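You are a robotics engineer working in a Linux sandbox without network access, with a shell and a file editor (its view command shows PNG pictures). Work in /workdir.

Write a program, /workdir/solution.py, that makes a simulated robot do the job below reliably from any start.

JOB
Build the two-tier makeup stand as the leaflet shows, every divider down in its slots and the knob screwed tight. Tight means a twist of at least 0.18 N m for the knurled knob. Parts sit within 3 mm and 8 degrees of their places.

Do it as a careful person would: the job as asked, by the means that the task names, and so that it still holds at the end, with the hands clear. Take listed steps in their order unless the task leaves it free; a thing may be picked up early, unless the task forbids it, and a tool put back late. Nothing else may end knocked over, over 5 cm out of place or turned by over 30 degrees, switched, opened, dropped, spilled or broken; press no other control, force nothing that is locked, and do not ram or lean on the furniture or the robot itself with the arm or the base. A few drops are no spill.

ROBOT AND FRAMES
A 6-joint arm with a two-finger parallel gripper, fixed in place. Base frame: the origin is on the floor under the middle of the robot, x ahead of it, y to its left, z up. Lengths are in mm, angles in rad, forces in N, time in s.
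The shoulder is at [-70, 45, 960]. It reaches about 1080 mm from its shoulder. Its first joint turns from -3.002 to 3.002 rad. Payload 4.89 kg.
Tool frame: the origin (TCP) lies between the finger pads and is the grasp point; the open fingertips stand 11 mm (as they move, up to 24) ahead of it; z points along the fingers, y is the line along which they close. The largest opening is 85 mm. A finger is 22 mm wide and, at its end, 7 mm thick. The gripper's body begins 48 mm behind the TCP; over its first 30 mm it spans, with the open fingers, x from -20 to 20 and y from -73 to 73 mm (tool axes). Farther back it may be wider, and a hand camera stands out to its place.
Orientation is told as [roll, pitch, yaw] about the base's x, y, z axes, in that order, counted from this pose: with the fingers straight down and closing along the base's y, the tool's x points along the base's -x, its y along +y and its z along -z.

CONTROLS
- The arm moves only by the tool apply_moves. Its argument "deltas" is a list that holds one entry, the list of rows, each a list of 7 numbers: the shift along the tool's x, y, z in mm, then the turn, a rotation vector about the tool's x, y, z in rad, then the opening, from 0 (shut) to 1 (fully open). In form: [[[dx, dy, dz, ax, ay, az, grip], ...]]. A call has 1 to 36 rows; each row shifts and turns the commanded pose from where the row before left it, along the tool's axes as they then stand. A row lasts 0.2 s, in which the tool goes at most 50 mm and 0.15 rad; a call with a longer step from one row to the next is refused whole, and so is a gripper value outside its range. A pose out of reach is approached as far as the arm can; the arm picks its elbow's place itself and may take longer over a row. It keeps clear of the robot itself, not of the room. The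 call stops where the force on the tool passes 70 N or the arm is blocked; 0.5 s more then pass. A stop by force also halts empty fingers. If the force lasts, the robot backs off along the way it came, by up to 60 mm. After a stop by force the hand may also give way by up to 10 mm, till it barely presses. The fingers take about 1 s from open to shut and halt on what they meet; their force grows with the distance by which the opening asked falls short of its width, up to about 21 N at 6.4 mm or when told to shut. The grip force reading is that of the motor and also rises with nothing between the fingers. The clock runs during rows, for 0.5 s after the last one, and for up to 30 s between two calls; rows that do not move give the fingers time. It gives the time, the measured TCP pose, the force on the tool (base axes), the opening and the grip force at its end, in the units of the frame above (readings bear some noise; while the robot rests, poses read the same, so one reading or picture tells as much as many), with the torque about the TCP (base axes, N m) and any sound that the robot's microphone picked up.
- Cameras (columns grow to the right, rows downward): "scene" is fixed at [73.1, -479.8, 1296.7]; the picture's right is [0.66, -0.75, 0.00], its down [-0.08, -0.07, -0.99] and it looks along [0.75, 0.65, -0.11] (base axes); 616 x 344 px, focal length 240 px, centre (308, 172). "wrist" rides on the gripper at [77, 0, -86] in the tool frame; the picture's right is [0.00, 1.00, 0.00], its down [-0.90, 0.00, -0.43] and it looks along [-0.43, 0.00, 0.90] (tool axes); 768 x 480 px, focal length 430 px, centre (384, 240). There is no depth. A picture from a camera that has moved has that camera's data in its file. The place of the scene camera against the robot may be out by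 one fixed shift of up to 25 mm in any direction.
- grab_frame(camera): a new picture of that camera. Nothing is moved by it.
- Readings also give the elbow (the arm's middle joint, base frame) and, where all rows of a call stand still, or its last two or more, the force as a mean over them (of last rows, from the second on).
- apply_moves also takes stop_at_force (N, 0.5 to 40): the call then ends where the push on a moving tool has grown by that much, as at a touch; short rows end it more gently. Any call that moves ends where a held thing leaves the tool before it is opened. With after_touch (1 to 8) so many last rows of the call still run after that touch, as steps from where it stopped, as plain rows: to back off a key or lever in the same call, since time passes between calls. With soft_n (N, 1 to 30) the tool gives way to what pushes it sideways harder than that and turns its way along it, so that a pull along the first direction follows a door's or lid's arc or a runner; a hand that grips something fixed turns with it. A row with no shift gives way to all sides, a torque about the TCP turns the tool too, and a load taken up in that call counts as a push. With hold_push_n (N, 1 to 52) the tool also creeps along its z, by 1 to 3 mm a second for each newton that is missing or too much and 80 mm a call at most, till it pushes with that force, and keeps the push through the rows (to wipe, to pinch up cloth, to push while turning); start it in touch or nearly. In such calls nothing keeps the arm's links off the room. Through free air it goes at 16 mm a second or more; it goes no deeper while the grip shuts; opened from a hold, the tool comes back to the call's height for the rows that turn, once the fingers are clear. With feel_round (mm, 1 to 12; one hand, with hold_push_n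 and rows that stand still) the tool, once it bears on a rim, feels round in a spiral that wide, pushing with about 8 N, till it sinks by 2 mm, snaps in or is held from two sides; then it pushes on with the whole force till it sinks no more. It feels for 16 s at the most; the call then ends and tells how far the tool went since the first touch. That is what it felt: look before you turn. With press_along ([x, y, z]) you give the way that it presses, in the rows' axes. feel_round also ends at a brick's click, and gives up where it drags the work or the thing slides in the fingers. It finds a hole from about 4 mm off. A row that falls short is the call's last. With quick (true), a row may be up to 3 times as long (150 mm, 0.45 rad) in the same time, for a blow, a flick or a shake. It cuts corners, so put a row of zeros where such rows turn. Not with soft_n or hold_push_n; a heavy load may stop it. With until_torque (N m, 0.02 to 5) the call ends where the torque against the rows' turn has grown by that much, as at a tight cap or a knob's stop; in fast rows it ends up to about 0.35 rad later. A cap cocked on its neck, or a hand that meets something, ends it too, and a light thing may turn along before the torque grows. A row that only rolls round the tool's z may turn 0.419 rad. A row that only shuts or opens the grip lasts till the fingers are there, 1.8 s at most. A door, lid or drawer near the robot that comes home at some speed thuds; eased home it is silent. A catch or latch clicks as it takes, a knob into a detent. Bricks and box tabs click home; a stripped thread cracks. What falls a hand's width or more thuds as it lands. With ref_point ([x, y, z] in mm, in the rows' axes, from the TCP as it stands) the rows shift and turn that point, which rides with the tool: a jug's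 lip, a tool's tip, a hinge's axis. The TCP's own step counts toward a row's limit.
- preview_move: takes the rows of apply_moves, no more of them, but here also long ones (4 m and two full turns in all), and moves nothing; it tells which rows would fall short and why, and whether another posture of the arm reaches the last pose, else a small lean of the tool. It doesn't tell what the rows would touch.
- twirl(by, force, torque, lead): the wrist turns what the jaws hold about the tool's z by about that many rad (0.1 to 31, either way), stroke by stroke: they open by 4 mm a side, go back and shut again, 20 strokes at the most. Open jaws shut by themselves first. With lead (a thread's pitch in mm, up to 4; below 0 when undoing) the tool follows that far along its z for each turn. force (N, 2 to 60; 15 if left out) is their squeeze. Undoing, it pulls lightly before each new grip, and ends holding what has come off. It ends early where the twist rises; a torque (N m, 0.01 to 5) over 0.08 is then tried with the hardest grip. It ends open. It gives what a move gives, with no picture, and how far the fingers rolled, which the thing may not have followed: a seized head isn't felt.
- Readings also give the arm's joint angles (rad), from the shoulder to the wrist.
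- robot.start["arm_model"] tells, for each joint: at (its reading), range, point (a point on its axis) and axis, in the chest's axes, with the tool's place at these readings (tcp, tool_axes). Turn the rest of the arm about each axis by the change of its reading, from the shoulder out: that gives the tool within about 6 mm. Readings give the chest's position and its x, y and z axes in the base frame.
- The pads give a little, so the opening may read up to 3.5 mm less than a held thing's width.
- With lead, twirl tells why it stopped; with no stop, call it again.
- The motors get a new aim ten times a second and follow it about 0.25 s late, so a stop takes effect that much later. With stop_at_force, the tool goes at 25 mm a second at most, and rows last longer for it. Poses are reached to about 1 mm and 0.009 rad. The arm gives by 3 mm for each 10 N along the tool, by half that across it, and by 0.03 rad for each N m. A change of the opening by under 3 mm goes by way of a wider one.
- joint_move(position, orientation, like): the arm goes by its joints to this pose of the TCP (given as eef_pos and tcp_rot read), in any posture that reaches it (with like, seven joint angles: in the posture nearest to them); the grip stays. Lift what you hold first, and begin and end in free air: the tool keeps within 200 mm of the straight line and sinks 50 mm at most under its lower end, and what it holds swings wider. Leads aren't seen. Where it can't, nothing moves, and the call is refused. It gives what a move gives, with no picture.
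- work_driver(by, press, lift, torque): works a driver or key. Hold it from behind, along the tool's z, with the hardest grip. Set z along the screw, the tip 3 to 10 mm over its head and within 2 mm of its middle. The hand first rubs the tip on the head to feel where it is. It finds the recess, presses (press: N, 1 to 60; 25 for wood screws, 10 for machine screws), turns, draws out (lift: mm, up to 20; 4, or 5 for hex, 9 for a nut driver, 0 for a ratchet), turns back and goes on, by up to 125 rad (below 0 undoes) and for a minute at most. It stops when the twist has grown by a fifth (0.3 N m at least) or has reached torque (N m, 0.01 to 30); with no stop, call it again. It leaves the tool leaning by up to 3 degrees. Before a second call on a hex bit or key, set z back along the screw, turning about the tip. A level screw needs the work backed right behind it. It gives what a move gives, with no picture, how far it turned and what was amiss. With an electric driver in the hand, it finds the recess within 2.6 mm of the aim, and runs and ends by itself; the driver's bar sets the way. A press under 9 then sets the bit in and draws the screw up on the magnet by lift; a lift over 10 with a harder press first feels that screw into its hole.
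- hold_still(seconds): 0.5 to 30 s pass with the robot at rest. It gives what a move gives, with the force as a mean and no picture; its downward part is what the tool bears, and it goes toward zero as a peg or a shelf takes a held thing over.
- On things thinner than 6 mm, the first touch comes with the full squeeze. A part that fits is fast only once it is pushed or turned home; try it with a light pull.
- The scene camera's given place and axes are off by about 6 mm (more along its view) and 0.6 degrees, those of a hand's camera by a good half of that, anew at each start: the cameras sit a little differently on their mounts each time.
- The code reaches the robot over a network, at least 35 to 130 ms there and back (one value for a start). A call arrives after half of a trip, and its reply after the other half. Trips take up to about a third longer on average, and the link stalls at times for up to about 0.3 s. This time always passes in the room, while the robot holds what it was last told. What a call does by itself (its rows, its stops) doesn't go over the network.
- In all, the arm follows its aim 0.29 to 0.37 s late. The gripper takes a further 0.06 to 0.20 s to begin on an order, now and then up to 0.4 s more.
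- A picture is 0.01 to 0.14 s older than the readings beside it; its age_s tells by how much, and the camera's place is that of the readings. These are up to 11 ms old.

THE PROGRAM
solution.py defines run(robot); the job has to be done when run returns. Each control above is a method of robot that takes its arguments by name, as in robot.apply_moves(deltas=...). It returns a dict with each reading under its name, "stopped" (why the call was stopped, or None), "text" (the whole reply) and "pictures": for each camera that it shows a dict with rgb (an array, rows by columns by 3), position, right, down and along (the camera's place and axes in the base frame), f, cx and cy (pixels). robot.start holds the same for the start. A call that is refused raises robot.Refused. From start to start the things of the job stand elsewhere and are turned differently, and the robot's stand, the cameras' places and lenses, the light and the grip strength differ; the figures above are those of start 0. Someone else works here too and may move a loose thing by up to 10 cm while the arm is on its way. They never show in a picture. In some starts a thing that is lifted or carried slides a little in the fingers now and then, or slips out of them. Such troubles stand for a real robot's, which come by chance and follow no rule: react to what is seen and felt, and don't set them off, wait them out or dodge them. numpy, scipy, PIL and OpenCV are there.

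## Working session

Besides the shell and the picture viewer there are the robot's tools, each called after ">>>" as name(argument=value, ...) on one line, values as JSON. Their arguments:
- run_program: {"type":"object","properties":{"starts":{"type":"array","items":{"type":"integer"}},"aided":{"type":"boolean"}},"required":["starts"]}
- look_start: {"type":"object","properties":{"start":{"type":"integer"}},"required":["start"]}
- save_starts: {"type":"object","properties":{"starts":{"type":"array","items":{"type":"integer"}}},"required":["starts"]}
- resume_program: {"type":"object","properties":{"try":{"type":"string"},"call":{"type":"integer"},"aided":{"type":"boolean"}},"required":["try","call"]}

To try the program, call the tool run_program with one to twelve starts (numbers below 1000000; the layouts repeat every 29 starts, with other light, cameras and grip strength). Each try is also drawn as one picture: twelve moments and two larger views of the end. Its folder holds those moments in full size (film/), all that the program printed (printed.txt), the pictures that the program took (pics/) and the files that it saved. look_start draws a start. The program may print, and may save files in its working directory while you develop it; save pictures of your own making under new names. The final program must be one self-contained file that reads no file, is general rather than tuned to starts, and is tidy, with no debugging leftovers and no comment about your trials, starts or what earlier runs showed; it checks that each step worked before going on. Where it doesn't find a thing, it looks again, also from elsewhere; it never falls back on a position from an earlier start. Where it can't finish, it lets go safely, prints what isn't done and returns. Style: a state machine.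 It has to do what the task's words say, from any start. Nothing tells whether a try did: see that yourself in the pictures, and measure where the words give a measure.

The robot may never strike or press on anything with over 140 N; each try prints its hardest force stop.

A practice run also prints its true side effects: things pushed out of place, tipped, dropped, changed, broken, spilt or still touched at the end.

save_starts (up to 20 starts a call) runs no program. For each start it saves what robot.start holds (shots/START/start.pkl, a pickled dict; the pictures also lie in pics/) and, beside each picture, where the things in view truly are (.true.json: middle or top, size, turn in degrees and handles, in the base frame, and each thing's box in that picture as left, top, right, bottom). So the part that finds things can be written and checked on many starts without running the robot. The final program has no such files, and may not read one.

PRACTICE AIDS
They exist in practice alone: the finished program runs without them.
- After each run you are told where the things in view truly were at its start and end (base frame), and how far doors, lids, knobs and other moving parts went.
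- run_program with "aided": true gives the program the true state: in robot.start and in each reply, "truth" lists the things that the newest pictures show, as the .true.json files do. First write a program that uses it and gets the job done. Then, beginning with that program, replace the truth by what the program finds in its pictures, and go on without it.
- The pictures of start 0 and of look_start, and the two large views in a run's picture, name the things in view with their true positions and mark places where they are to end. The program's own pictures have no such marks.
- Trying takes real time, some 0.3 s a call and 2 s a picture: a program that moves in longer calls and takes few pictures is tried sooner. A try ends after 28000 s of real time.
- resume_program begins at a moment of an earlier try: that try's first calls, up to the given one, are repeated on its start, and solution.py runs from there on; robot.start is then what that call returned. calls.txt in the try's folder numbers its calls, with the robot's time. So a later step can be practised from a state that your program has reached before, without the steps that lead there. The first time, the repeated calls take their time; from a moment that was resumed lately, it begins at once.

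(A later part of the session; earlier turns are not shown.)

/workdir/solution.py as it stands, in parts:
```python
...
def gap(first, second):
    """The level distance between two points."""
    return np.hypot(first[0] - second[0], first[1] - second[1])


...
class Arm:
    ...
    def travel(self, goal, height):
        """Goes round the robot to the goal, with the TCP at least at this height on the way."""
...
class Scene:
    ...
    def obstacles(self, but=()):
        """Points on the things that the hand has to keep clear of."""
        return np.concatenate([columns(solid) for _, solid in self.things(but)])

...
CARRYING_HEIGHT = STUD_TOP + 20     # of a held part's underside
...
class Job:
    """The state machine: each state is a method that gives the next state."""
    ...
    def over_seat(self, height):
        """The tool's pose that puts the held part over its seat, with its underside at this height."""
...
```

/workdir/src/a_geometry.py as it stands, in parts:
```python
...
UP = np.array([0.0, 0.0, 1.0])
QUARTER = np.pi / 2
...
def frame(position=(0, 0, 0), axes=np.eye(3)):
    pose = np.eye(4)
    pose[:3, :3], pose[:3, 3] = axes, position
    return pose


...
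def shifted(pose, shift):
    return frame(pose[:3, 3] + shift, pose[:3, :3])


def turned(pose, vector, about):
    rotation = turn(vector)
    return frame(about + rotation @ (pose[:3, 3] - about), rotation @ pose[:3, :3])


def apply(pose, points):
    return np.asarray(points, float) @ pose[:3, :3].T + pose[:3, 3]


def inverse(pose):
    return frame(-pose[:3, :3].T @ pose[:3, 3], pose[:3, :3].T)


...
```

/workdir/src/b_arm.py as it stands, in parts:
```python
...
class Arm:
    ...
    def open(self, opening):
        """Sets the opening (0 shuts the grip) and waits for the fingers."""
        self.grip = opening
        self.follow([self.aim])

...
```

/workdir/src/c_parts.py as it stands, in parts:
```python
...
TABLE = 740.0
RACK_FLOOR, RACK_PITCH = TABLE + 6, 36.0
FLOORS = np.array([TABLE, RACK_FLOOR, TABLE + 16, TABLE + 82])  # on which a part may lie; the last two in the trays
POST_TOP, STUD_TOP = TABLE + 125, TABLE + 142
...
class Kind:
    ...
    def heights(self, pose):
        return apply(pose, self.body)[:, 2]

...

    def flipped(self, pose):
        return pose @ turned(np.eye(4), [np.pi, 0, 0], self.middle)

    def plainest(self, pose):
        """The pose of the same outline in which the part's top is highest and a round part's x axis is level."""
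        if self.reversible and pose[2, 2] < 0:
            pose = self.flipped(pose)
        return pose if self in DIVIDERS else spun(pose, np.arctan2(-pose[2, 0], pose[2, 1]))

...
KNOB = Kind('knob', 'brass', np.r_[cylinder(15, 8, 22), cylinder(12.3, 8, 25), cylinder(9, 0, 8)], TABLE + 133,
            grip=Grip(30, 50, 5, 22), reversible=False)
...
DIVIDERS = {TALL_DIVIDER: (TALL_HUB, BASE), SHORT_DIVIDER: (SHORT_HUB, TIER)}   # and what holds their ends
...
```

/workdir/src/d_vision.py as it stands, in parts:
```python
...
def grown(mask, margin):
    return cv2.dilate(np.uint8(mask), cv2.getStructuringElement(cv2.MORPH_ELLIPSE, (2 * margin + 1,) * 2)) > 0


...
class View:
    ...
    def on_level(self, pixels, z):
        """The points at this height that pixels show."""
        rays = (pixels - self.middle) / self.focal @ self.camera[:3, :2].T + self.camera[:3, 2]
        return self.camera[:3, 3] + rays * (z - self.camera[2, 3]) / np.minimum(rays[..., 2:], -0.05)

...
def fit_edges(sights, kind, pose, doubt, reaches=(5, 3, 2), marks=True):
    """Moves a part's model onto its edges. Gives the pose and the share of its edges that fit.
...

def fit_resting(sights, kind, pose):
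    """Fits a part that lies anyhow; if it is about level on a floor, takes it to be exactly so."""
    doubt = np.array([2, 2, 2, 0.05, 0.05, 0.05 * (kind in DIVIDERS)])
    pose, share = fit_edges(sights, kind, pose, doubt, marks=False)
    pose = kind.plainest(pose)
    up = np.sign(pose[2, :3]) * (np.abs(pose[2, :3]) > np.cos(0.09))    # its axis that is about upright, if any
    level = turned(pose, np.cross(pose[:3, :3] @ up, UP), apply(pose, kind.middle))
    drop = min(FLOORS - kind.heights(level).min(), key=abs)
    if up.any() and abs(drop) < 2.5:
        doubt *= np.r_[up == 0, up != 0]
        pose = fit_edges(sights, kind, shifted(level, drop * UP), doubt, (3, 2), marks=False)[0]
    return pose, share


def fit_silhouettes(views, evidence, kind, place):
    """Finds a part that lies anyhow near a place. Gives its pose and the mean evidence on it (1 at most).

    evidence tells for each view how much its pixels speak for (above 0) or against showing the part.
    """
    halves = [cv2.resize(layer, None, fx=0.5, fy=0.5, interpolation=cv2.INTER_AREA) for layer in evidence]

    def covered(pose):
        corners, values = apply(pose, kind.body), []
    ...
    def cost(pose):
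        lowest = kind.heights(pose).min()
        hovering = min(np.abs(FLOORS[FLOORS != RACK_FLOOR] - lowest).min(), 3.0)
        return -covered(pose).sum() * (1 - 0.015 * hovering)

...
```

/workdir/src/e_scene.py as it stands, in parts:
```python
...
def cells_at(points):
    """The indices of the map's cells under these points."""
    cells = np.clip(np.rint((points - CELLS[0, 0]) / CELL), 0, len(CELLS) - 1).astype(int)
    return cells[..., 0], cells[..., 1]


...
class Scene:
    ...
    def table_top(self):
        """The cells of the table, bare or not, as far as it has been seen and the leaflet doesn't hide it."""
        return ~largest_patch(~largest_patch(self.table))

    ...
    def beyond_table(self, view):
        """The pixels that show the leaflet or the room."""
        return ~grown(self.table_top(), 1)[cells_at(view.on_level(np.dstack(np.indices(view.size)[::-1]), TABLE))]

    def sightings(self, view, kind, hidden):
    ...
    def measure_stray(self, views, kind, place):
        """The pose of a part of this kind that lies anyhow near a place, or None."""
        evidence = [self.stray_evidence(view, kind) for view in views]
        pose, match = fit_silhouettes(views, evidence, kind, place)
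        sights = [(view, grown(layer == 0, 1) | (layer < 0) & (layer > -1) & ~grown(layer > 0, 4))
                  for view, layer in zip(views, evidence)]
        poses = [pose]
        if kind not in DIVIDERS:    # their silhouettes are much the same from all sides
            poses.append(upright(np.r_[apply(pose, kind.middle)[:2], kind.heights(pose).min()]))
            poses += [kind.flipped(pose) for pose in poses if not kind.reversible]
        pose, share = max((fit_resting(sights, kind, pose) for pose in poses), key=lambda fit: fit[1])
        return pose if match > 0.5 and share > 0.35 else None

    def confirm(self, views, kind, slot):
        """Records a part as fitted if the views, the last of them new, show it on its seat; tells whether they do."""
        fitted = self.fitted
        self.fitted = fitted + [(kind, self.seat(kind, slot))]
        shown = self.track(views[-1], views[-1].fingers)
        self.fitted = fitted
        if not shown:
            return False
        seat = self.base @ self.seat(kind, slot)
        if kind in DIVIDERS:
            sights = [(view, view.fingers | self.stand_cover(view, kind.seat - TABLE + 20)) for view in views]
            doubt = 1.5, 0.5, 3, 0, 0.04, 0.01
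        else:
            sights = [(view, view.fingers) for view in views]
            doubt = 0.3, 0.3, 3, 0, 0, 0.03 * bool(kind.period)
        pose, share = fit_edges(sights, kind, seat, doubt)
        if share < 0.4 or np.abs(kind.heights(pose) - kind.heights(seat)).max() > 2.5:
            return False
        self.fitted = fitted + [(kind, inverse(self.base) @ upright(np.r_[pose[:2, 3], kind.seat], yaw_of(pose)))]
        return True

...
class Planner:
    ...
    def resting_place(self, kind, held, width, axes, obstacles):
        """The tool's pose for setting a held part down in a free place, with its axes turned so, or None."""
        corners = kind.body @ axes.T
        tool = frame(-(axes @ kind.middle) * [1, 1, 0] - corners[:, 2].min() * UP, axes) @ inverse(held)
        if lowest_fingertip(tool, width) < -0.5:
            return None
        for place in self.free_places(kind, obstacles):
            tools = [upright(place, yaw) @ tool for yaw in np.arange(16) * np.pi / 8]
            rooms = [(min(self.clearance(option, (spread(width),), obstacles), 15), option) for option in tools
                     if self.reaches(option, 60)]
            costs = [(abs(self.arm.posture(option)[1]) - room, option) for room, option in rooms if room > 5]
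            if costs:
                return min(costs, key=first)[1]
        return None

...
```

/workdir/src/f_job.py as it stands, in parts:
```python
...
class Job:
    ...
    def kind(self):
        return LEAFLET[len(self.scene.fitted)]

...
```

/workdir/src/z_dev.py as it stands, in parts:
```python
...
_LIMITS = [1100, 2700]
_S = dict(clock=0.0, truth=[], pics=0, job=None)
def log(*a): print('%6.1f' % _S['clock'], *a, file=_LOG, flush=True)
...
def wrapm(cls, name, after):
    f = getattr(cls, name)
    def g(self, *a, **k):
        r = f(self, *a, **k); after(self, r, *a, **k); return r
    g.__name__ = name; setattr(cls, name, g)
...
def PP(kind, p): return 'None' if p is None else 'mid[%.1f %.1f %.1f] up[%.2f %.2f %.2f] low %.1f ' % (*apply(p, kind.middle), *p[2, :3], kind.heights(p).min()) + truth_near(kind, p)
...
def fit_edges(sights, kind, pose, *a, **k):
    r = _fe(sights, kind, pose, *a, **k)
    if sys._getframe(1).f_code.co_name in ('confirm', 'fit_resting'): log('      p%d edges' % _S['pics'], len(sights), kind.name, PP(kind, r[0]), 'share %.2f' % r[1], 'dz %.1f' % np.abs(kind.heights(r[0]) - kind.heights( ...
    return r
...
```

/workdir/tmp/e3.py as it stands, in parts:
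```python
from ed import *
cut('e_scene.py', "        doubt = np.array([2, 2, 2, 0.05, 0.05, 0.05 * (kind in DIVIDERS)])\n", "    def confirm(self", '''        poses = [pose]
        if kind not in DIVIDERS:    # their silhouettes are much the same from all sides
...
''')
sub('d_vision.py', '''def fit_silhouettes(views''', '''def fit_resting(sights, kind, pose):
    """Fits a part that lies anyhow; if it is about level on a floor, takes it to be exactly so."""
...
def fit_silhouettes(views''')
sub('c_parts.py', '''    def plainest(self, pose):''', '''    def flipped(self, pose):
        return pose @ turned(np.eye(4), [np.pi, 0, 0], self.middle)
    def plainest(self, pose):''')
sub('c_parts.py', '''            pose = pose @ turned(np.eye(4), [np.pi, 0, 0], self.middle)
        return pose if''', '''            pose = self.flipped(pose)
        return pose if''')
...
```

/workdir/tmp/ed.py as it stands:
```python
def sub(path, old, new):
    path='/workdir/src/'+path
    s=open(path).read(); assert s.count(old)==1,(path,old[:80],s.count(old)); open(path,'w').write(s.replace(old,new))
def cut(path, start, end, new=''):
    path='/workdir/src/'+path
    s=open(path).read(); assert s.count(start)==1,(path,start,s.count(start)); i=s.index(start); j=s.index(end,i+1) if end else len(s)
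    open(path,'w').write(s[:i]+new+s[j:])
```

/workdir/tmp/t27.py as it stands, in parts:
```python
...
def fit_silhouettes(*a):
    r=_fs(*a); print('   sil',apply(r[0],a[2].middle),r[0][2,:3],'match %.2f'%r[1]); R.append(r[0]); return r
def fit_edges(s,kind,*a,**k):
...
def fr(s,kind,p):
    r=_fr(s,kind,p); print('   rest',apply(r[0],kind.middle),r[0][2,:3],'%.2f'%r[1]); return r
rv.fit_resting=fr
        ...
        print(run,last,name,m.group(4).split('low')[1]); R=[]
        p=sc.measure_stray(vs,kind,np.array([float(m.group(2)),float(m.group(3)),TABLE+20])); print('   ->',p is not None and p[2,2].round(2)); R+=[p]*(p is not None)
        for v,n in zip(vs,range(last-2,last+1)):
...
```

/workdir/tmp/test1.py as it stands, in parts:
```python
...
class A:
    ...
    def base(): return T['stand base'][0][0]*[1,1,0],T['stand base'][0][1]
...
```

View /workdir/tmp/m.png

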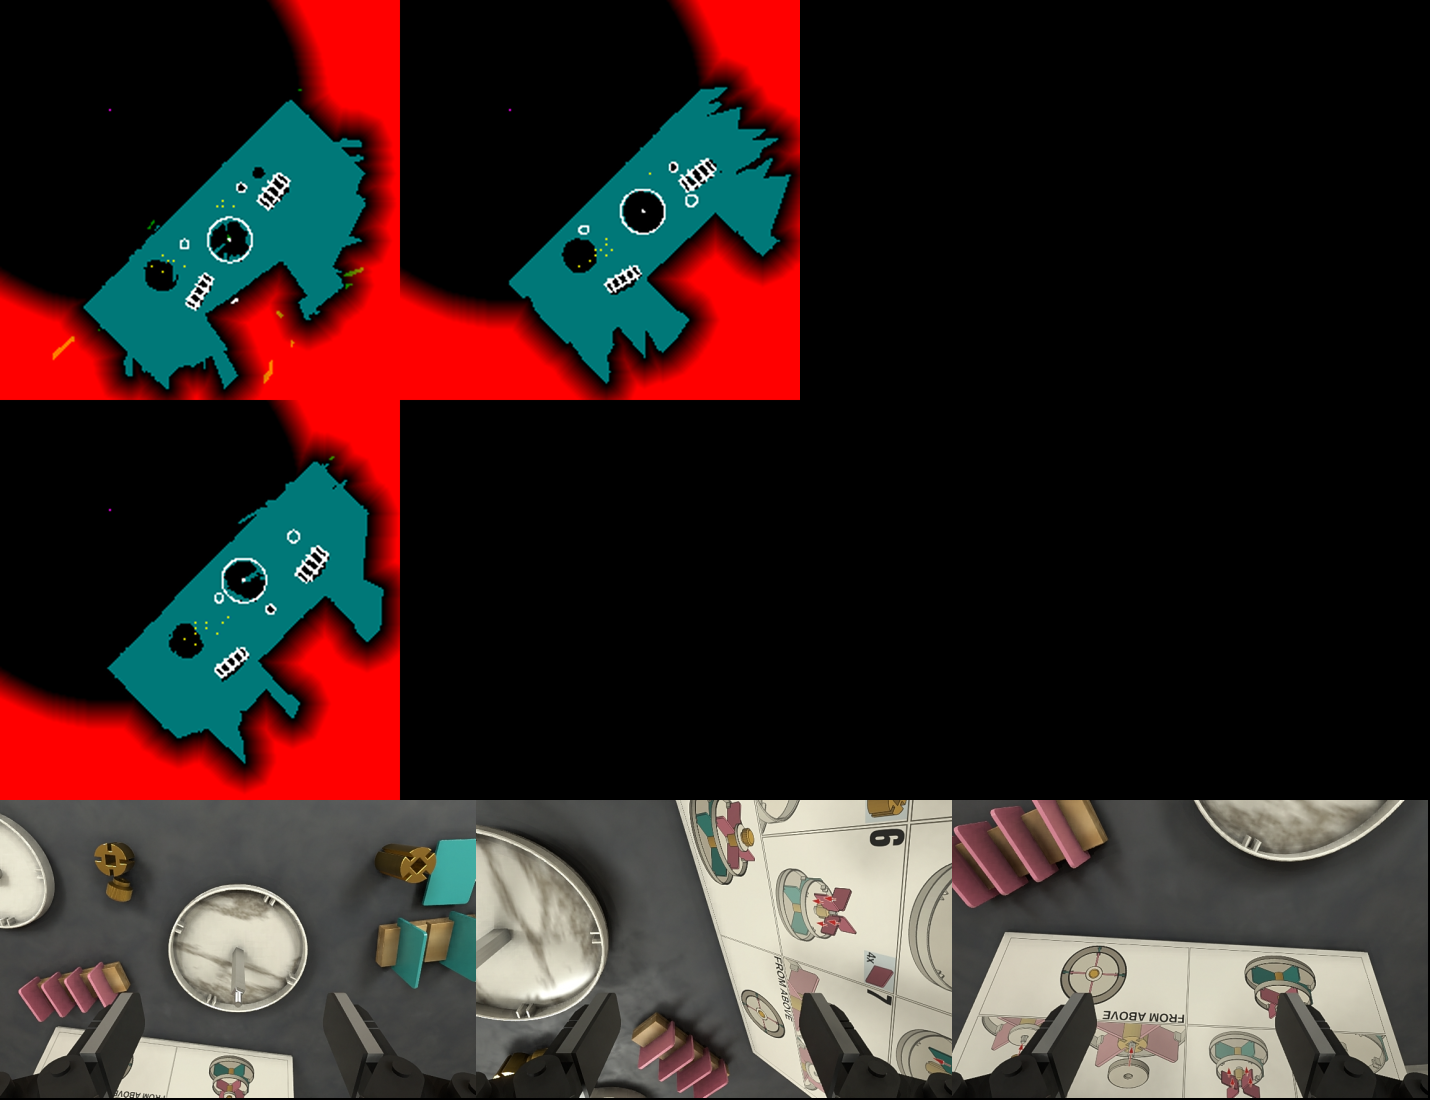

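```bash
cd /workdir/tmp; cat > e4.py <<'EOF'
from ed import *
cut('e_scene.py', "        poses = [pose]\n", "    def confirm(self", '''        poses = [pose]
        if kind not in DIVIDERS:    # their silhouettes are much the same from all sides
            middle = np.r_[apply(pose, kind.middle)[:2], kind.heights(pose).min()]
            tilts = [(0, 0), (np.pi, 0)] + [(QUARTER, yaw) for yaw in np.arange(0, 6.2, 0.26) if kind is KNOB]
            poses += [kind.resting(middle, axes) for axes in Rotation.from_euler('xz', tilts).as_matrix()]
        merit, pose = max((fit_resting(sights, kind, pose) for pose in poses), key=first)
        return pose if match > 0.5 and merit > 0.35 and self.table_top()[cells_at(apply(pose, kind.middle))] else None

''')
sub('e_scene.py', '''        return ~grown(self.table_top(), 1)[cells_at(view.on_level(np.dstack(np.indices(view.size)[::-1]), TABLE))]
''', '''        return grown(~self.table_top(), 1)[cells_at(view.on_level(np.dstack(np.indices(view.size)[::-1]), TABLE))]
''')
sub('e_scene.py', '''        corners = kind.body @ axes.T
        tool = frame(-(axes @ kind.middle) * [1, 1, 0] - corners[:, 2].min() * UP, axes) @ inverse(held)
''', '''        tool = kind.resting(np.zeros(3), axes) @ inverse(held)
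''')
cut('d_vision.py', 'def fit_resting(', 'def fit_silhouettes(views', '''def fit_resting(sights, kind, pose):
    """Fits a part that lies anyhow; if it is about level on a floor, takes it to be exactly so.

    Gives a merit (1 at most) and the pose.
    """
    doubt = np.array([2, 2, 2, 0.05, 0.05, 0.05 * (kind in DIVIDERS)])
    pose, share = fit_edges(sights, kind, pose, doubt, marks=False)
    pose = kind.plainest(pose)
    up = np.sign(pose[2, :3]) * (np.abs(pose[2, :3]) > np.cos(0.09))    # its axis that is about upright, if any
    level = turned(pose, np.cross(pose[:3, :3] @ up, UP), apply(pose, kind.middle))
    drop = min(np.r_[FLOORS, [RACK_FLOOR] * (kind in DIVIDERS)] - kind.heights(level).min(), key=abs)
    if up.any() and abs(drop) < 2.5:
        doubt *= np.r_[up == 0, up != 0]
        pose = fit_edges(sights, kind, shifted(level, drop * UP), doubt, (3, 2), marks=False)[0]
    return share - 0.25 * (abs(drop) > 2.5), pose


''')
sub('d_vision.py', "np.abs(FLOORS[FLOORS != RACK_FLOOR] - lowest).min()", "np.abs(FLOORS - lowest).min()")
sub('c_parts.py', "FLOORS = np.array([TABLE, RACK_FLOOR, TABLE + 16, TABLE + 82])  # on which a part may lie; the last two in the trays",
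 "FLOORS = np.array([TABLE, TABLE + 16, TABLE + 82])  # on which a part may lie: the table and the two trays")
sub('c_parts.py', '''    def flipped(self, pose):
        return pose @ turned(np.eye(4), [np.pi, 0, 0], self.middle)
''', '''    def resting(self, place, axes):
        """The pose with these axes in which the part rests on a floor, with its middle over this place on it."""
        return frame(place - (axes @ self.middle) * [1, 1, 0] - (self.body @ axes[2]).min() * UP, axes)
''')
sub('c_parts.py', "            pose = self.flipped(pose)\n", "            pose = pose @ turned(np.eye(4), [np.pi, 0, 0], self.middle)\n")
EOF
python3 e4.py; python3 - <<'EOF'
s=open('t27.py').read()
s=s.replace("""print('   rest',apply(r[0],kind.middle),r[0][2,:3],'%.2f'%r[1]); return r""","""M.append((round(r[0],2),float(r[1][2,2].round(1)))); return r""")
s=s.replace("R=[]","R=[]; M=[]; t0=time.time()").replace("print('   ->',p is not None and p[2,2].round(2))","print('   ->',p is not None and p[:3,2].round(2),[(float(a),b) for a,b in sorted(set(M))[::-1][:6]],'%.1fs'%(time.time()-t0))")
s=s.replace("print('   sil',apply(r[0],a[2].middle),r[0][2,:3],'match %.2f'%r[1]); ","")
open('t27.py','w').write(s)
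EOF
H=50 python3 t27.py 021_start2:19,27,35,43,52,60,73,81,89 021_start7:18,26,36,46,55,79 021_start16:19,39,49,59,79,89,117,120 2>&1 | sed 's/  */ /g'
```

```text
021_start2 19 knob 740.0 err(0.5 0.5 1.0 y0.0 t180) match 0.93
 -> [-0. -0. -1.] [(0.93, -1.0), (0.92, -1.0), (0.68, 1.0), (0.57, -0.0), (0.5, 0.0), (0.49, 0.0)] 1.9s
021_start2 27 knob 740.0 err(1.0 0.8 0.2 y0.0 t90) match 0.92
 -> [-0.37 -0.93 0. ] [(0.87, 0.0), (0.86, 0.0), (0.84, 0.0), (0.53, -0.0), (0.51, 0.0), (0.5, 0.0)] 1.9s
021_start2 35 knob 740.0 err(-0.1 -0.2 3.5 y0.0 t0) match 0.96
 -> [ 0. -0. 1.] [(0.79, 1.0), (0.73, 0.0), (0.7, -0.0), (0.69, -0.0), (0.68, 0.0), (0.66, -0.0)] 1.8s
021_start2 43 knob 740.0 err(0.6 0.5 1.2 y0.0 t90) match 0.93
 -> [-0.93 -0.38 -0. ] [(0.87, -0.0), (0.85, -0.0), (0.57, -0.0), (0.56, -0.0), (0.54, 0.0), (0.52, -0.0)] 1.8s
021_start2 52 knob 740.0 err(-0.4 -0.5 3.5 y0.0 t0) match 0.96
 -> [ 0. -0. 1.] [(0.79, 1.0), (0.72, 0.0), (0.69, 0.0), (0.68, -0.0), (0.67, -0.0), (0.66, 0.0)] 1.8s
021_start2 60 knob 740.0 err(1.3 0.3 0.6 y0.0 t90) match 0.92
 -> [-0.92 -0.39 -0. ] [(0.88, -0.0), (0.61, -0.0), (0.58, 0.0), (0.57, -0.0), (0.54, -0.0), (0.51, -0.0)] 1.7s
021_start2 73 short hub 740.0 err(-0.2 1.3 1.1 y-23.5 t0) match 0.90
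 -> [-0. -0. 1.] [(0.8, 1.0), (0.78, 1.0)] 1.0s
021_start2 81 top disc 740.0 err(-0.4 0.1 1.7 y0.0 t0) match 0.87
 -> [-0. -0. 1.] [(0.94, 1.0)] 1.6s
021_start2 89 upper tier 740.0 err(0.1 0.0 0.1 y16.2 t0) match 0.82
 -> [-0. -0. 1.] [(1.0, 1.0), (0.38, -1.0)] 1.6s
021_start7 18 knob 740.0 err(0.8 0.7 1.0 y0.0 t90) match 0.89
 -> [-1. -0.08 -0. ] [(0.84, -0.0), (0.83, 0.0), (0.82, 0.0), (0.6, 0.0), (0.57, 0.0), (0.56, -0.0)] 2.6s
021_start7 26 knob 740.0 err(0.4 -0.5 3.4 y0.0 t0) match 0.85
 -> [-0. -0. 1.] [(0.82, 1.0), (0.71, 0.5), (0.71, 0.0), (0.7, 0.0), (0.69, 0.0), (0.67, -0.0)] 2.6s
021_start7 36 knob 740.0 err(1.9 1.0 3.1 y0.0 t0) match 0.84
 -> [ 0. -0. 1.] [(0.87, 1.0), (0.7, 0.0), (0.69, 0.0), (0.68, 0.0), (0.67, 0.0), (0.67, -1.0)] 2.2s
021_start7 46 knob 740.0 err(-0.8 0.3 0.5 y0.0 t59) match 0.90
 -> [0.9 0.04 0.43] [(0.8, 0.4), (0.62, 0.0), (0.6, 0.0), (0.59, -0.0), (0.58, -0.0), (0.56, 1.0)] 2.6s
021_start7 55 knob 740.0 err(0.2 -0.3 3.5 y0.0 t0) match 0.84
 -> [ 0. -0. 1.] [(0.87, 1.0), (0.72, 0.0), (0.71, -0.0), (0.7, -0.0), (0.69, 0.0), (0.68, 0.1)] 2.5s
021_start7 79 short hub 740.0 err(0.3 0.6 0.8 y-4.2 t180) match 0.79
 -> [-0. -0. 1.] [(0.79, 1.0), (0.78, 1.0)] 1.4s
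021_start16 19 knob 740.0 err(-0.1 -0.2 1.9 y0.0 t180) match 0.99
 -> [-0. 0. -1.] [(0.91, -1.0), (0.66, 1.0), (0.56, -0.0), (0.53, 0.1), (0.53, 0.0), (0.5, 0.0)] 2.1s
021_start16 39 knob 740.0 err(0.6 -0.6 0.8 y0.0 t90) match 0.92
 -> [ 0.93 0.38 -0. ] [(0.81, -0.0), (0.8, -0.0), (0.54, -0.0), (0.53, 0.0), (0.52, 1.0), (0.52, 0.0)] 2.3s
021_start16 49 knob 740.0 err(-0.3 -0.6 3.5 y0.0 t0) match 0.91
 -> [-0. 0. 1.] [(0.78, 1.0), (0.73, -0.0), (0.71, -0.0), (0.69, 0.0), (0.68, -0.0), (0.67, 0.0)] 2.6s
021_start16 59 knob 740.0 err(-1.0 0.3 0.4 y0.0 t90) match 0.90
 -> [-0.93 -0.37 0. ] [(0.85, 0.0), (0.6, 0.0), (0.55, 0.8), (0.55, -0.0), (0.53, 0.0), (0.5, -0.0)] 1.7s
021_start16 79 short hub 740.0 err(0.6 0.7 0.3 y-24.2 t90) match 0.93
 -> [0.37 0.93 0. ] [(0.92, 0.0), (0.31, 1.0), (0.29, 1.0)] 0.9s
021_start16 89 short hub 740.0 err(2.6 2.0 3.0 y-12.1 t0) match 0.82
 -> [-0. -0. 1.] [(0.87, 1.0), (0.86, 1.0)] 0.9s
021_start16 117 top disc 822.0 err(453.3 127.1 98.0 y0.0 t0) match 0.92
 -> False [(0.2, 0.6), (0.14, 1.0)] 2.1s
021_start16 120 top disc 852.6 err(557.3 -112.0 129.3 y0.0 t0) match 0.73
 -> False [(0.03, 0.1), (-0.15, 1.0)] 2.0s
```

View /workdir/tmp/m.png

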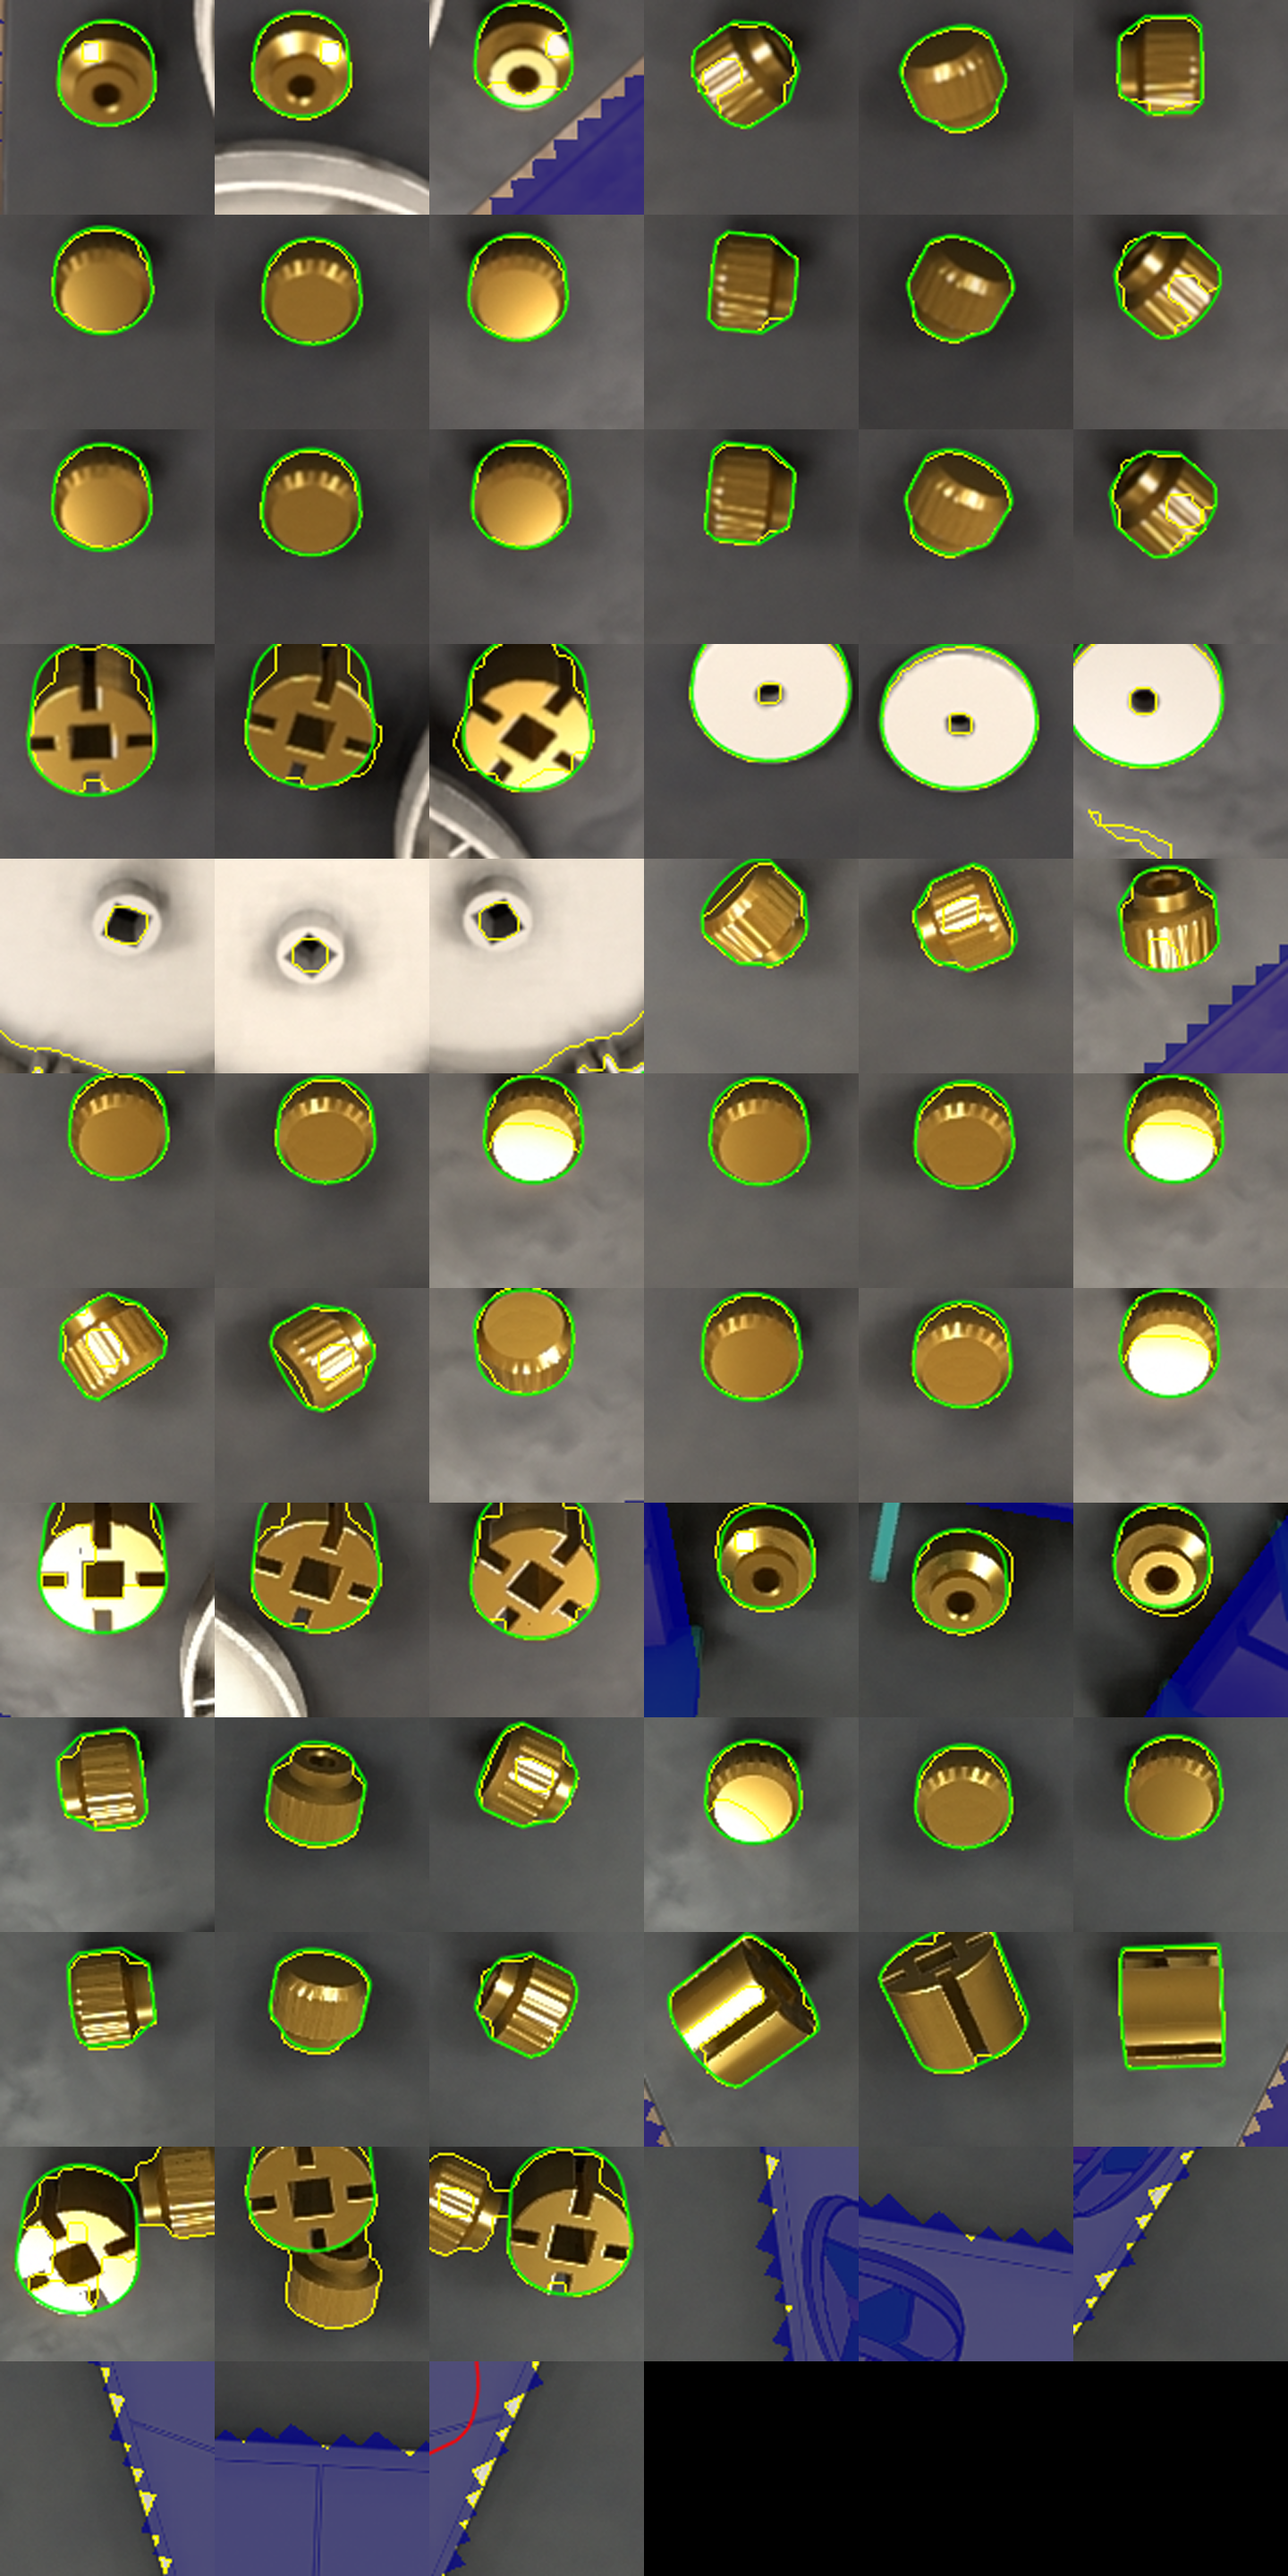

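```bash
cd /workdir/tmp; cat > e5.py <<'EOF'
from ed import *
sub('d_vision.py', "    return share - 0.25 * (abs(drop) > 2.5), pose\n", "    return share - 0.25 * (abs(drop) > 2.5) + 0.1 * (up[2] > 0), pose\n")
sub('d_vision.py', "    Gives a merit (1 at most) and the pose.\n", "    Gives a merit, which is about the share of its edges that fit, and the pose.\n")
EOF
python3 e5.py; cat > ../src/zz_chaos.py <<'EOF'

# ---- chaos test (practice only): the whole job, letting parts go at random points of the carry
_LIMITS[:] = 1800, 3000
_C = dict(done=set(), rng=None)
_carry = Job.carry
def carry(self):
    if _C['rng'] is None:
        _C['rng'] = np.random.default_rng(int(abs(self.robot.start['eef_pos'][0]) * 10 + abs(self.robot.start['ft_force'][0]) * 1000 + abs(self.scene.base[0, 3])) + SEED_HERE)
    rng, n = _C['rng'], len(self.scene.fitted)
    if n in _C['done']: return _carry(self)
    _C['done'].add(n)
    if rng.uniform() > CHANCE_HERE: return _carry(self)
    placing = self.planner.placing(self.kind, self.held, self.slot, self.scene.obstacles())
    if placing is None: return _carry(self)
    self.angle, self.drop = placing
    arm, goal, share = self.arm, self.over_seat(CARRYING_HEIGHT), rng.uniform(*SHARE_HERE)
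    follow, path = arm.follow, []
    arm.follow = lambda p, **k: path.extend(p)
    arm.travel(goal, goal[2, 3]); del arm.follow
    k = min(int(share * len(path)), len(path) - 1)
    if k > 2: arm.follow(path[:k - 2])
    arm.grip = min(self.width + 6, 85)
    arm.follow(path[max(k - 2, 0):k + 1])
    log('TEST drop', self.kind.name, 'share %.2f at %.0f from the base' % (share, gap((arm.aim @ self.held)[:3, 3], self.scene.base[:3, 3])))
    return self.dropped
Job.carry = carry
EOF
cat > ../mkchaos.sh <<'EOF'
#!/bin/sh
# sh mkchaos.sh 0.3 "(0.0, 1.0)" seed
cd /workdir
cat src/[a-f]_*.py src/z_dev.py > solution.py; sed "s/CHANCE_HERE/$1/; s/SHARE_HERE/$2/; s/SEED_HERE/$3/" src/zz_chaos.py >> solution.py
python3 -m py_compile solution.py && rm -rf __pycache__ && wc -l solution.py
EOF
cd ..; sed -i "s/if sys._getframe(1).f_code.co_name in ('confirm', 'fit_resting')/if sys._getframe(1).f_code.co_name == 'confirm'/" src/z_dev.py; cat >> src/z_dev.py <<'EOF'
wrapm(Scene, 'measure_stray', lambda s, r, views, kind, place: log('      p%d edges 3' % _S['pics'], kind.name, 'mid' if r is None else PP(kind, r), 'STRAY'))
EOF
sh mkchaos.sh 0.3 "(0.0, 1.0)" 0
```

```text
1790 solution.py
```

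>>> run_program(starts=[3,22,25,27,14,11], aided=true)

```text
start 3: the program ran to its end; ended at 1325 s after 698 calls; force stops 0; side effects: none; picture: runs/022_start3/film.png
truly, at the start (base frame, mm): stand base middle [496.0, 658.0, 811.0], turned 44.0 degrees; tall hub middle [520.0, 474.0, 771.0], turned -51.0 degrees; short hub middle [255.0, 464.0, 755.0], turned 153.0 degrees; upper tier middle [684.0, 367.0, 749.0], turned 46.0 degrees; tall divider middle [160.0, 741.0, 776.0], turned 75.0 degrees; short divider middle [705.0, 565.0, 766.0], turned 32.0 degrees; short divider middle [724.0, 534.0, 766.0], turned 32.0 degrees; short divider middle [743.0, 504.0, 766.0], turned 32.0 degrees; short divider middle [762.0, 473.0, 766.0], turned 32.0 degrees; top disc middle [392.0, 517.0, 744.0], turned -137.0 degrees; knurled knob middle [449.0, 837.0, 752.0], turned -95.0 degrees
truly, at the end (base frame, mm): stand base middle [496.0, 658.0, 811.0], turned 44.0 degrees; short hub middle [496.0, 658.0, 849.0], turned -135.0 degrees; upper tier middle [496.0, 658.0, 827.0], turned 44.0 degrees; tall divider middle [532.0, 621.0, 786.0], turned -46.0 degrees; tall divider middle [459.0, 622.0, 786.0], turned 44.0 degrees; tall divider middle [460.0, 696.0, 786.0], turned 134.0 degrees; short divider middle [525.0, 629.0, 842.0], turned -46.0 degrees; short divider middle [467.0, 629.0, 842.0], turned 45.0 degrees; short divider middle [467.0, 688.0, 842.0], turned 134.0 degrees; short divider middle [525.0, 687.0, 842.0], turned 44.0 degrees; top disc middle [496.0, 658.0, 868.0], turned -139.0 degrees; knurled knob middle [496.0, 658.0, 885.0], turned -2.0 degrees; leaflet middle [708.0, 773.0, 873.0], turned -45.0 degrees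; divider holder middle [734.0, 518.0, 749.0], turned -58.0 degrees; divider holder middle [211.0, 727.0, 749.0], turned -15.0 degrees
The stand is built and its knob is tight.

start 22: the program ran to its end; ended at 1467 s after 722 calls; force stops 0; side effects: none; picture: runs/022_start22/film.png
truly, at the start (base frame, mm): stand base middle [427.0, 673.0, 811.0], turned 68.0 degrees; tall hub middle [123.0, 657.0, 771.0], turned 50.0 degrees; short hub middle [304.0, 449.0, 755.0], turned -142.0 degrees; upper tier middle [696.0, 329.0, 749.0], turned 135.0 degrees; tall divider middle [129.0, 804.0, 776.0], turned 37.0 degrees; tall divider middle [151.0, 776.0, 776.0], turned 37.0 degrees; tall divider middle [172.0, 747.0, 776.0], turned 37.0 degrees; tall divider middle [194.0, 718.0, 776.0], turned 37.0 degrees; short divider middle [578.0, 565.0, 766.0], turned 72.0 degrees; short divider middle [612.0, 554.0, 766.0], turned 72.0 degrees; short divider middle [646.0, 543.0, 766.0], turned 72.0 degrees; short divider middle [680.0, 532.0, 766.0], turned 72.0 degrees; top disc middle [51.0, 856.0, 744.0], turned 158.0 degrees; knurled knob middle [123.0, 930.0, 752.0], turned -96.0 degrees
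truly, at the end (base frame, mm): stand base middle [427.0, 673.0, 811.0], turned 68.0 degrees; short hub middle [427.0, 674.0, 849.0], turned 158.0 degrees; upper tier middle [427.0, 674.0, 827.0], turned 158.0 degrees; tall divider middle [408.0, 626.0, 786.0], turned 68.0 degrees; tall divider middle [379.0, 693.0, 786.0], turned -22.0 degrees; tall divider middle [475.0, 654.0, 786.0], turned -22.0 degrees; short divider middle [466.0, 658.0, 842.0], turned -22.0 degrees; short divider middle [443.0, 713.0, 842.0], turned 68.0 degrees; short divider middle [389.0, 689.0, 842.0], turned -21.0 degrees; short divider middle [412.0, 636.0, 842.0], turned 68.0 degrees; top disc middle [427.0, 673.0, 868.0], turned 115.0 degrees; knurled knob middle [427.0, 673.0, 885.0], turned 73.0 degrees; leaflet middle [670.0, 784.0, 873.0], turned -44.0 degrees; divider holder middle [630.0, 548.0, 749.0], turned -18.0 degrees; divider holder middle [161.0, 761.0, 749.0], turned -53.0 degrees
The stand is built and its knob is tight.

start 25: the program ran to its end; ended at 1165 s after 574 calls; force stops 0; side effects: none; picture: runs/022_start25/film.png
truly, at the start (base frame, mm): stand base middle [502.0, 697.0, 811.0], turned -140.0 degrees; tall hub middle [155.0, 768.0, 771.0], turned -174.0 degrees; short hub middle [548.0, 352.0, 755.0], turned 100.0 degrees; upper tier middle [742.0, 267.0, 749.0], turned -43.0 degrees; tall divider middle [233.0, 882.0, 776.0], turned 24.0 degrees; tall divider middle [262.0, 816.0, 776.0], turned 24.0 degrees; tall divider middle [277.0, 783.0, 776.0], turned 24.0 degrees; short divider middle [628.0, 586.0, 766.0], turned 64.0 degrees; short divider middle [660.0, 570.0, 766.0], turned 64.0 degrees; short divider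 middle [693.0, 555.0, 766.0], turned 64.0 degrees; short divider middle [725.0, 539.0, 766.0], turned 64.0 degrees; top disc middle [374.0, 604.0, 744.0], turned 30.0 degrees; knurled knob middle [260.0, 652.0, 752.0], turned -98.0 degrees; divider holder middle [676.0, 563.0, 749.0], turned -26.0 degrees
truly, at the end (base frame, mm): stand base middle [502.0, 697.0, 811.0], turned -140.0 degrees; tall hub middle [502.0, 697.0, 787.0], turned -138.0 degrees; short hub middle [502.0, 697.0, 849.0], turned 130.0 degrees; upper tier middle [502.0, 697.0, 827.0], turned -50.0 degrees; tall divider middle [536.0, 657.0, 786.0], turned -51.0 degrees; tall divider middle [463.0, 664.0, 786.0], turned -140.0 degrees; tall divider middle [468.0, 737.0, 786.0], turned 130.0 degrees; short divider middle [535.0, 725.0, 842.0], turned 40.0 degrees; short divider middle [476.0, 729.0, 842.0], turned 130.0 degrees; short divider middle [470.0, 671.0, 842.0], turned 40.0 degrees; short divider middle [530.0, 665.0, 842.0], turned 130.0 degrees; top disc middle [502.0, 697.0, 868.0], turned 25.0 degrees; knurled knob middle [502.0, 697.0, 885.0], turned -2.0 degrees; divider holder middle [675.0, 563.0, 749.0], turned -26.0 degrees; leaflet middle [788.0, 772.0, 873.0], turned -45.0 degrees; divider holder middle [255.0, 832.0, 749.0], turned -66.0 degrees
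The stand is built and its knob is tight.

start 27: the program ran to its end; ended at 1071 s after 534 calls; force stops 0; side effects: none; picture: runs/022_start27/film.png
truly, at the start (base frame, mm): stand base middle [478.0, 567.0, 811.0], turned 56.0 degrees; tall hub middle [377.0, 779.0, 771.0], turned 130.0 degrees; short hub middle [647.0, 496.0, 755.0], turned 154.0 degrees; upper tier middle [622.0, 292.0, 749.0], turned 133.0 degrees; tall divider middle [254.0, 742.0, 776.0], turned 47.0 degrees; tall divider middle [281.0, 718.0, 776.0], turned 47.0 degrees; tall divider middle [307.0, 693.0, 776.0], turned 47.0 degrees; tall divider middle [333.0, 668.0, 776.0], turned 47.0 degrees; short divider middle [731.0, 464.0, 766.0], turned 33.0 degrees; short divider middle [751.0, 434.0, 766.0], turned 33.0 degrees; short divider middle [770.0, 404.0, 766.0], turned 33.0 degrees; short divider middle [790.0, 373.0, 766.0], turned 33.0 degrees; top disc middle [280.0, 916.0, 744.0], turned -165.0 degrees; knurled knob middle [232.0, 577.0, 752.0], turned -175.0 degrees; divider holder middle [294.0, 705.0, 749.0], turned -43.0 degrees
truly, at the end (base frame, mm): stand base middle [477.0, 567.0, 811.0], turned 56.0 degrees; short hub middle [478.0, 567.0, 849.0], turned 146.0 degrees; upper tier middle [477.0, 567.0, 827.0], turned 146.0 degrees; tall divider middle [448.0, 524.0, 786.0], turned 57.0 degrees; tall divider middle [434.0, 596.0, 786.0], turned -33.0 degrees; tall divider middle [521.0, 538.0, 786.0], turned -34.0 degrees; short divider middle [512.0, 544.0, 842.0], turned 146.0 degrees; short divider middle [501.0, 603.0, 842.0], turned 57.0 degrees; short divider middle [443.0, 589.0, 842.0], turned -33.0 degrees; short divider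 middle [455.0, 533.0, 842.0], turned 57.0 degrees; top disc middle [477.0, 567.0, 868.0], turned -64.0 degrees; knurled knob middle [477.0, 567.0, 885.0], turned -159.0 degrees; divider holder middle [294.0, 705.0, 749.0], turned -43.0 degrees; leaflet middle [741.0, 707.0, 873.0], turned -47.0 degrees; divider holder middle [761.0, 419.0, 749.0], turned -57.0 degrees
The stand is built and its knob is tight.

start 14: the program ran to its end; ended at 609 s after 316 calls; force stops 0; side effects: none; picture: runs/022_start14/film.png
truly, at the start (base frame, mm): stand base middle [507.0, 668.0, 811.0], turned -61.0 degrees; tall hub middle [139.0, 900.0, 771.0], turned 132.0 degrees; short hub middle [273.0, 677.0, 755.0], turned -175.0 degrees; upper tier middle [580.0, 421.0, 749.0], turned -37.0 degrees; tall divider middle [337.0, 928.0, 776.0], turned 11.0 degrees; tall divider middle [344.0, 893.0, 776.0], turned 11.0 degrees; tall divider middle [351.0, 857.0, 776.0], turned 11.0 degrees; tall divider middle [358.0, 822.0, 776.0], turned 11.0 degrees; short divider middle [695.0, 589.0, 766.0], turned 80.0 degrees; short divider middle [730.0, 582.0, 766.0], turned 80.0 degrees; short divider middle [766.0, 576.0, 766.0], turned 80.0 degrees; short divider middle [801.0, 570.0, 766.0], turned 80.0 degrees; top disc middle [147.0, 750.0, 744.0], turned 49.0 degrees; knurled knob middle [26.0, 801.0, 752.0], turned 140.0 degrees
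truly, at the end (base frame, mm): stand base middle [507.0, 668.0, 811.0], turned -61.0 degrees; tall hub middle [507.0, 668.0, 787.0], turned -64.0 degrees; short hub middle [273.0, 677.0, 755.0], turned -175.0 degrees; upper tier middle [580.0, 421.0, 749.0], turned -37.0 degrees; tall divider middle [337.0, 929.0, 776.0], turned 11.0 degrees; tall divider middle [344.0, 897.0, 776.0], turned 11.0 degrees; tall divider middle [481.0, 715.0, 786.0], turned -60.0 degrees; tall divider middle [553.0, 693.0, 786.0], turned 29.0 degrees; short divider middle [695.0, 589.0, 766.0], turned 80.0 degrees; top disc middle [147.0, 750.0, 744.0], turned 49.0 degrees; knurled knob middle [26.0, 801.0, 752.0], turned 140.0 degrees; divider holder middle [347.0, 879.0, 749.0], turned -79.0 degrees
Stopped: no tall divider is to be seen. Not fitted: 2 x tall divider, 1 x upper tier, 1 x short hub, 4 x short divider, 1 x top disc, 1 x knob. The knob is not tight.

start 11: the program ran to its end; ended at 1190 s after 582 calls; force stops 0; side effects: none; picture: runs/022_start11/film.png
truly, at the start (base frame, mm): stand base middle [444.0, 559.0, 811.0], turned 49.0 degrees; tall hub middle [293.0, 757.0, 771.0], turned 115.0 degrees; short hub middle [246.0, 690.0, 755.0], turned -133.0 degrees; upper tier middle [647.0, 331.0, 749.0], turned -43.0 degrees; tall divider middle [132.0, 862.0, 776.0], turned 69.0 degrees; tall divider middle [166.0, 850.0, 776.0], turned 69.0 degrees; tall divider middle [200.0, 837.0, 776.0], turned 69.0 degrees; tall divider middle [233.0, 824.0, 776.0], turned 69.0 degrees; top disc middle [406.0, 732.0, 744.0], turned -129.0 degrees
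truly, at the end (base frame, mm): stand base middle [444.0, 559.0, 811.0], turned 49.0 degrees; tall hub middle [444.0, 559.0, 787.0], turned 48.0 degrees; short hub middle [444.0, 559.0, 849.0], turned 139.0 degrees; upper tier middle [444.0, 559.0, 827.0], turned -41.0 degrees; tall divider middle [410.0, 521.0, 786.0], turned 49.0 degrees; tall divider middle [405.0, 594.0, 786.0], turned -40.0 degrees; tall divider middle [483.0, 525.0, 786.0], turned -41.0 degrees; short divider middle [476.0, 531.0, 842.0], turned -41.0 degrees; short divider middle [471.0, 590.0, 842.0], turned 49.0 degrees; short divider middle [413.0, 586.0, 842.0], turned -41.0 degrees; short divider middle [417.0, 528.0, 842.0], turned 49.0 degrees; top disc middle [444.0, 559.0, 868.0], turned -123.0 degrees; knurled knob middle [444.0, 559.0, 885.0], turned -43.0 degrees; divider holder middle [720.0, 546.0, 749.0], turned -40.0 degrees; leaflet middle [648.0, 892.0, 873.0], turned -43.0 degrees
The stand is built and its knob is tight.
```

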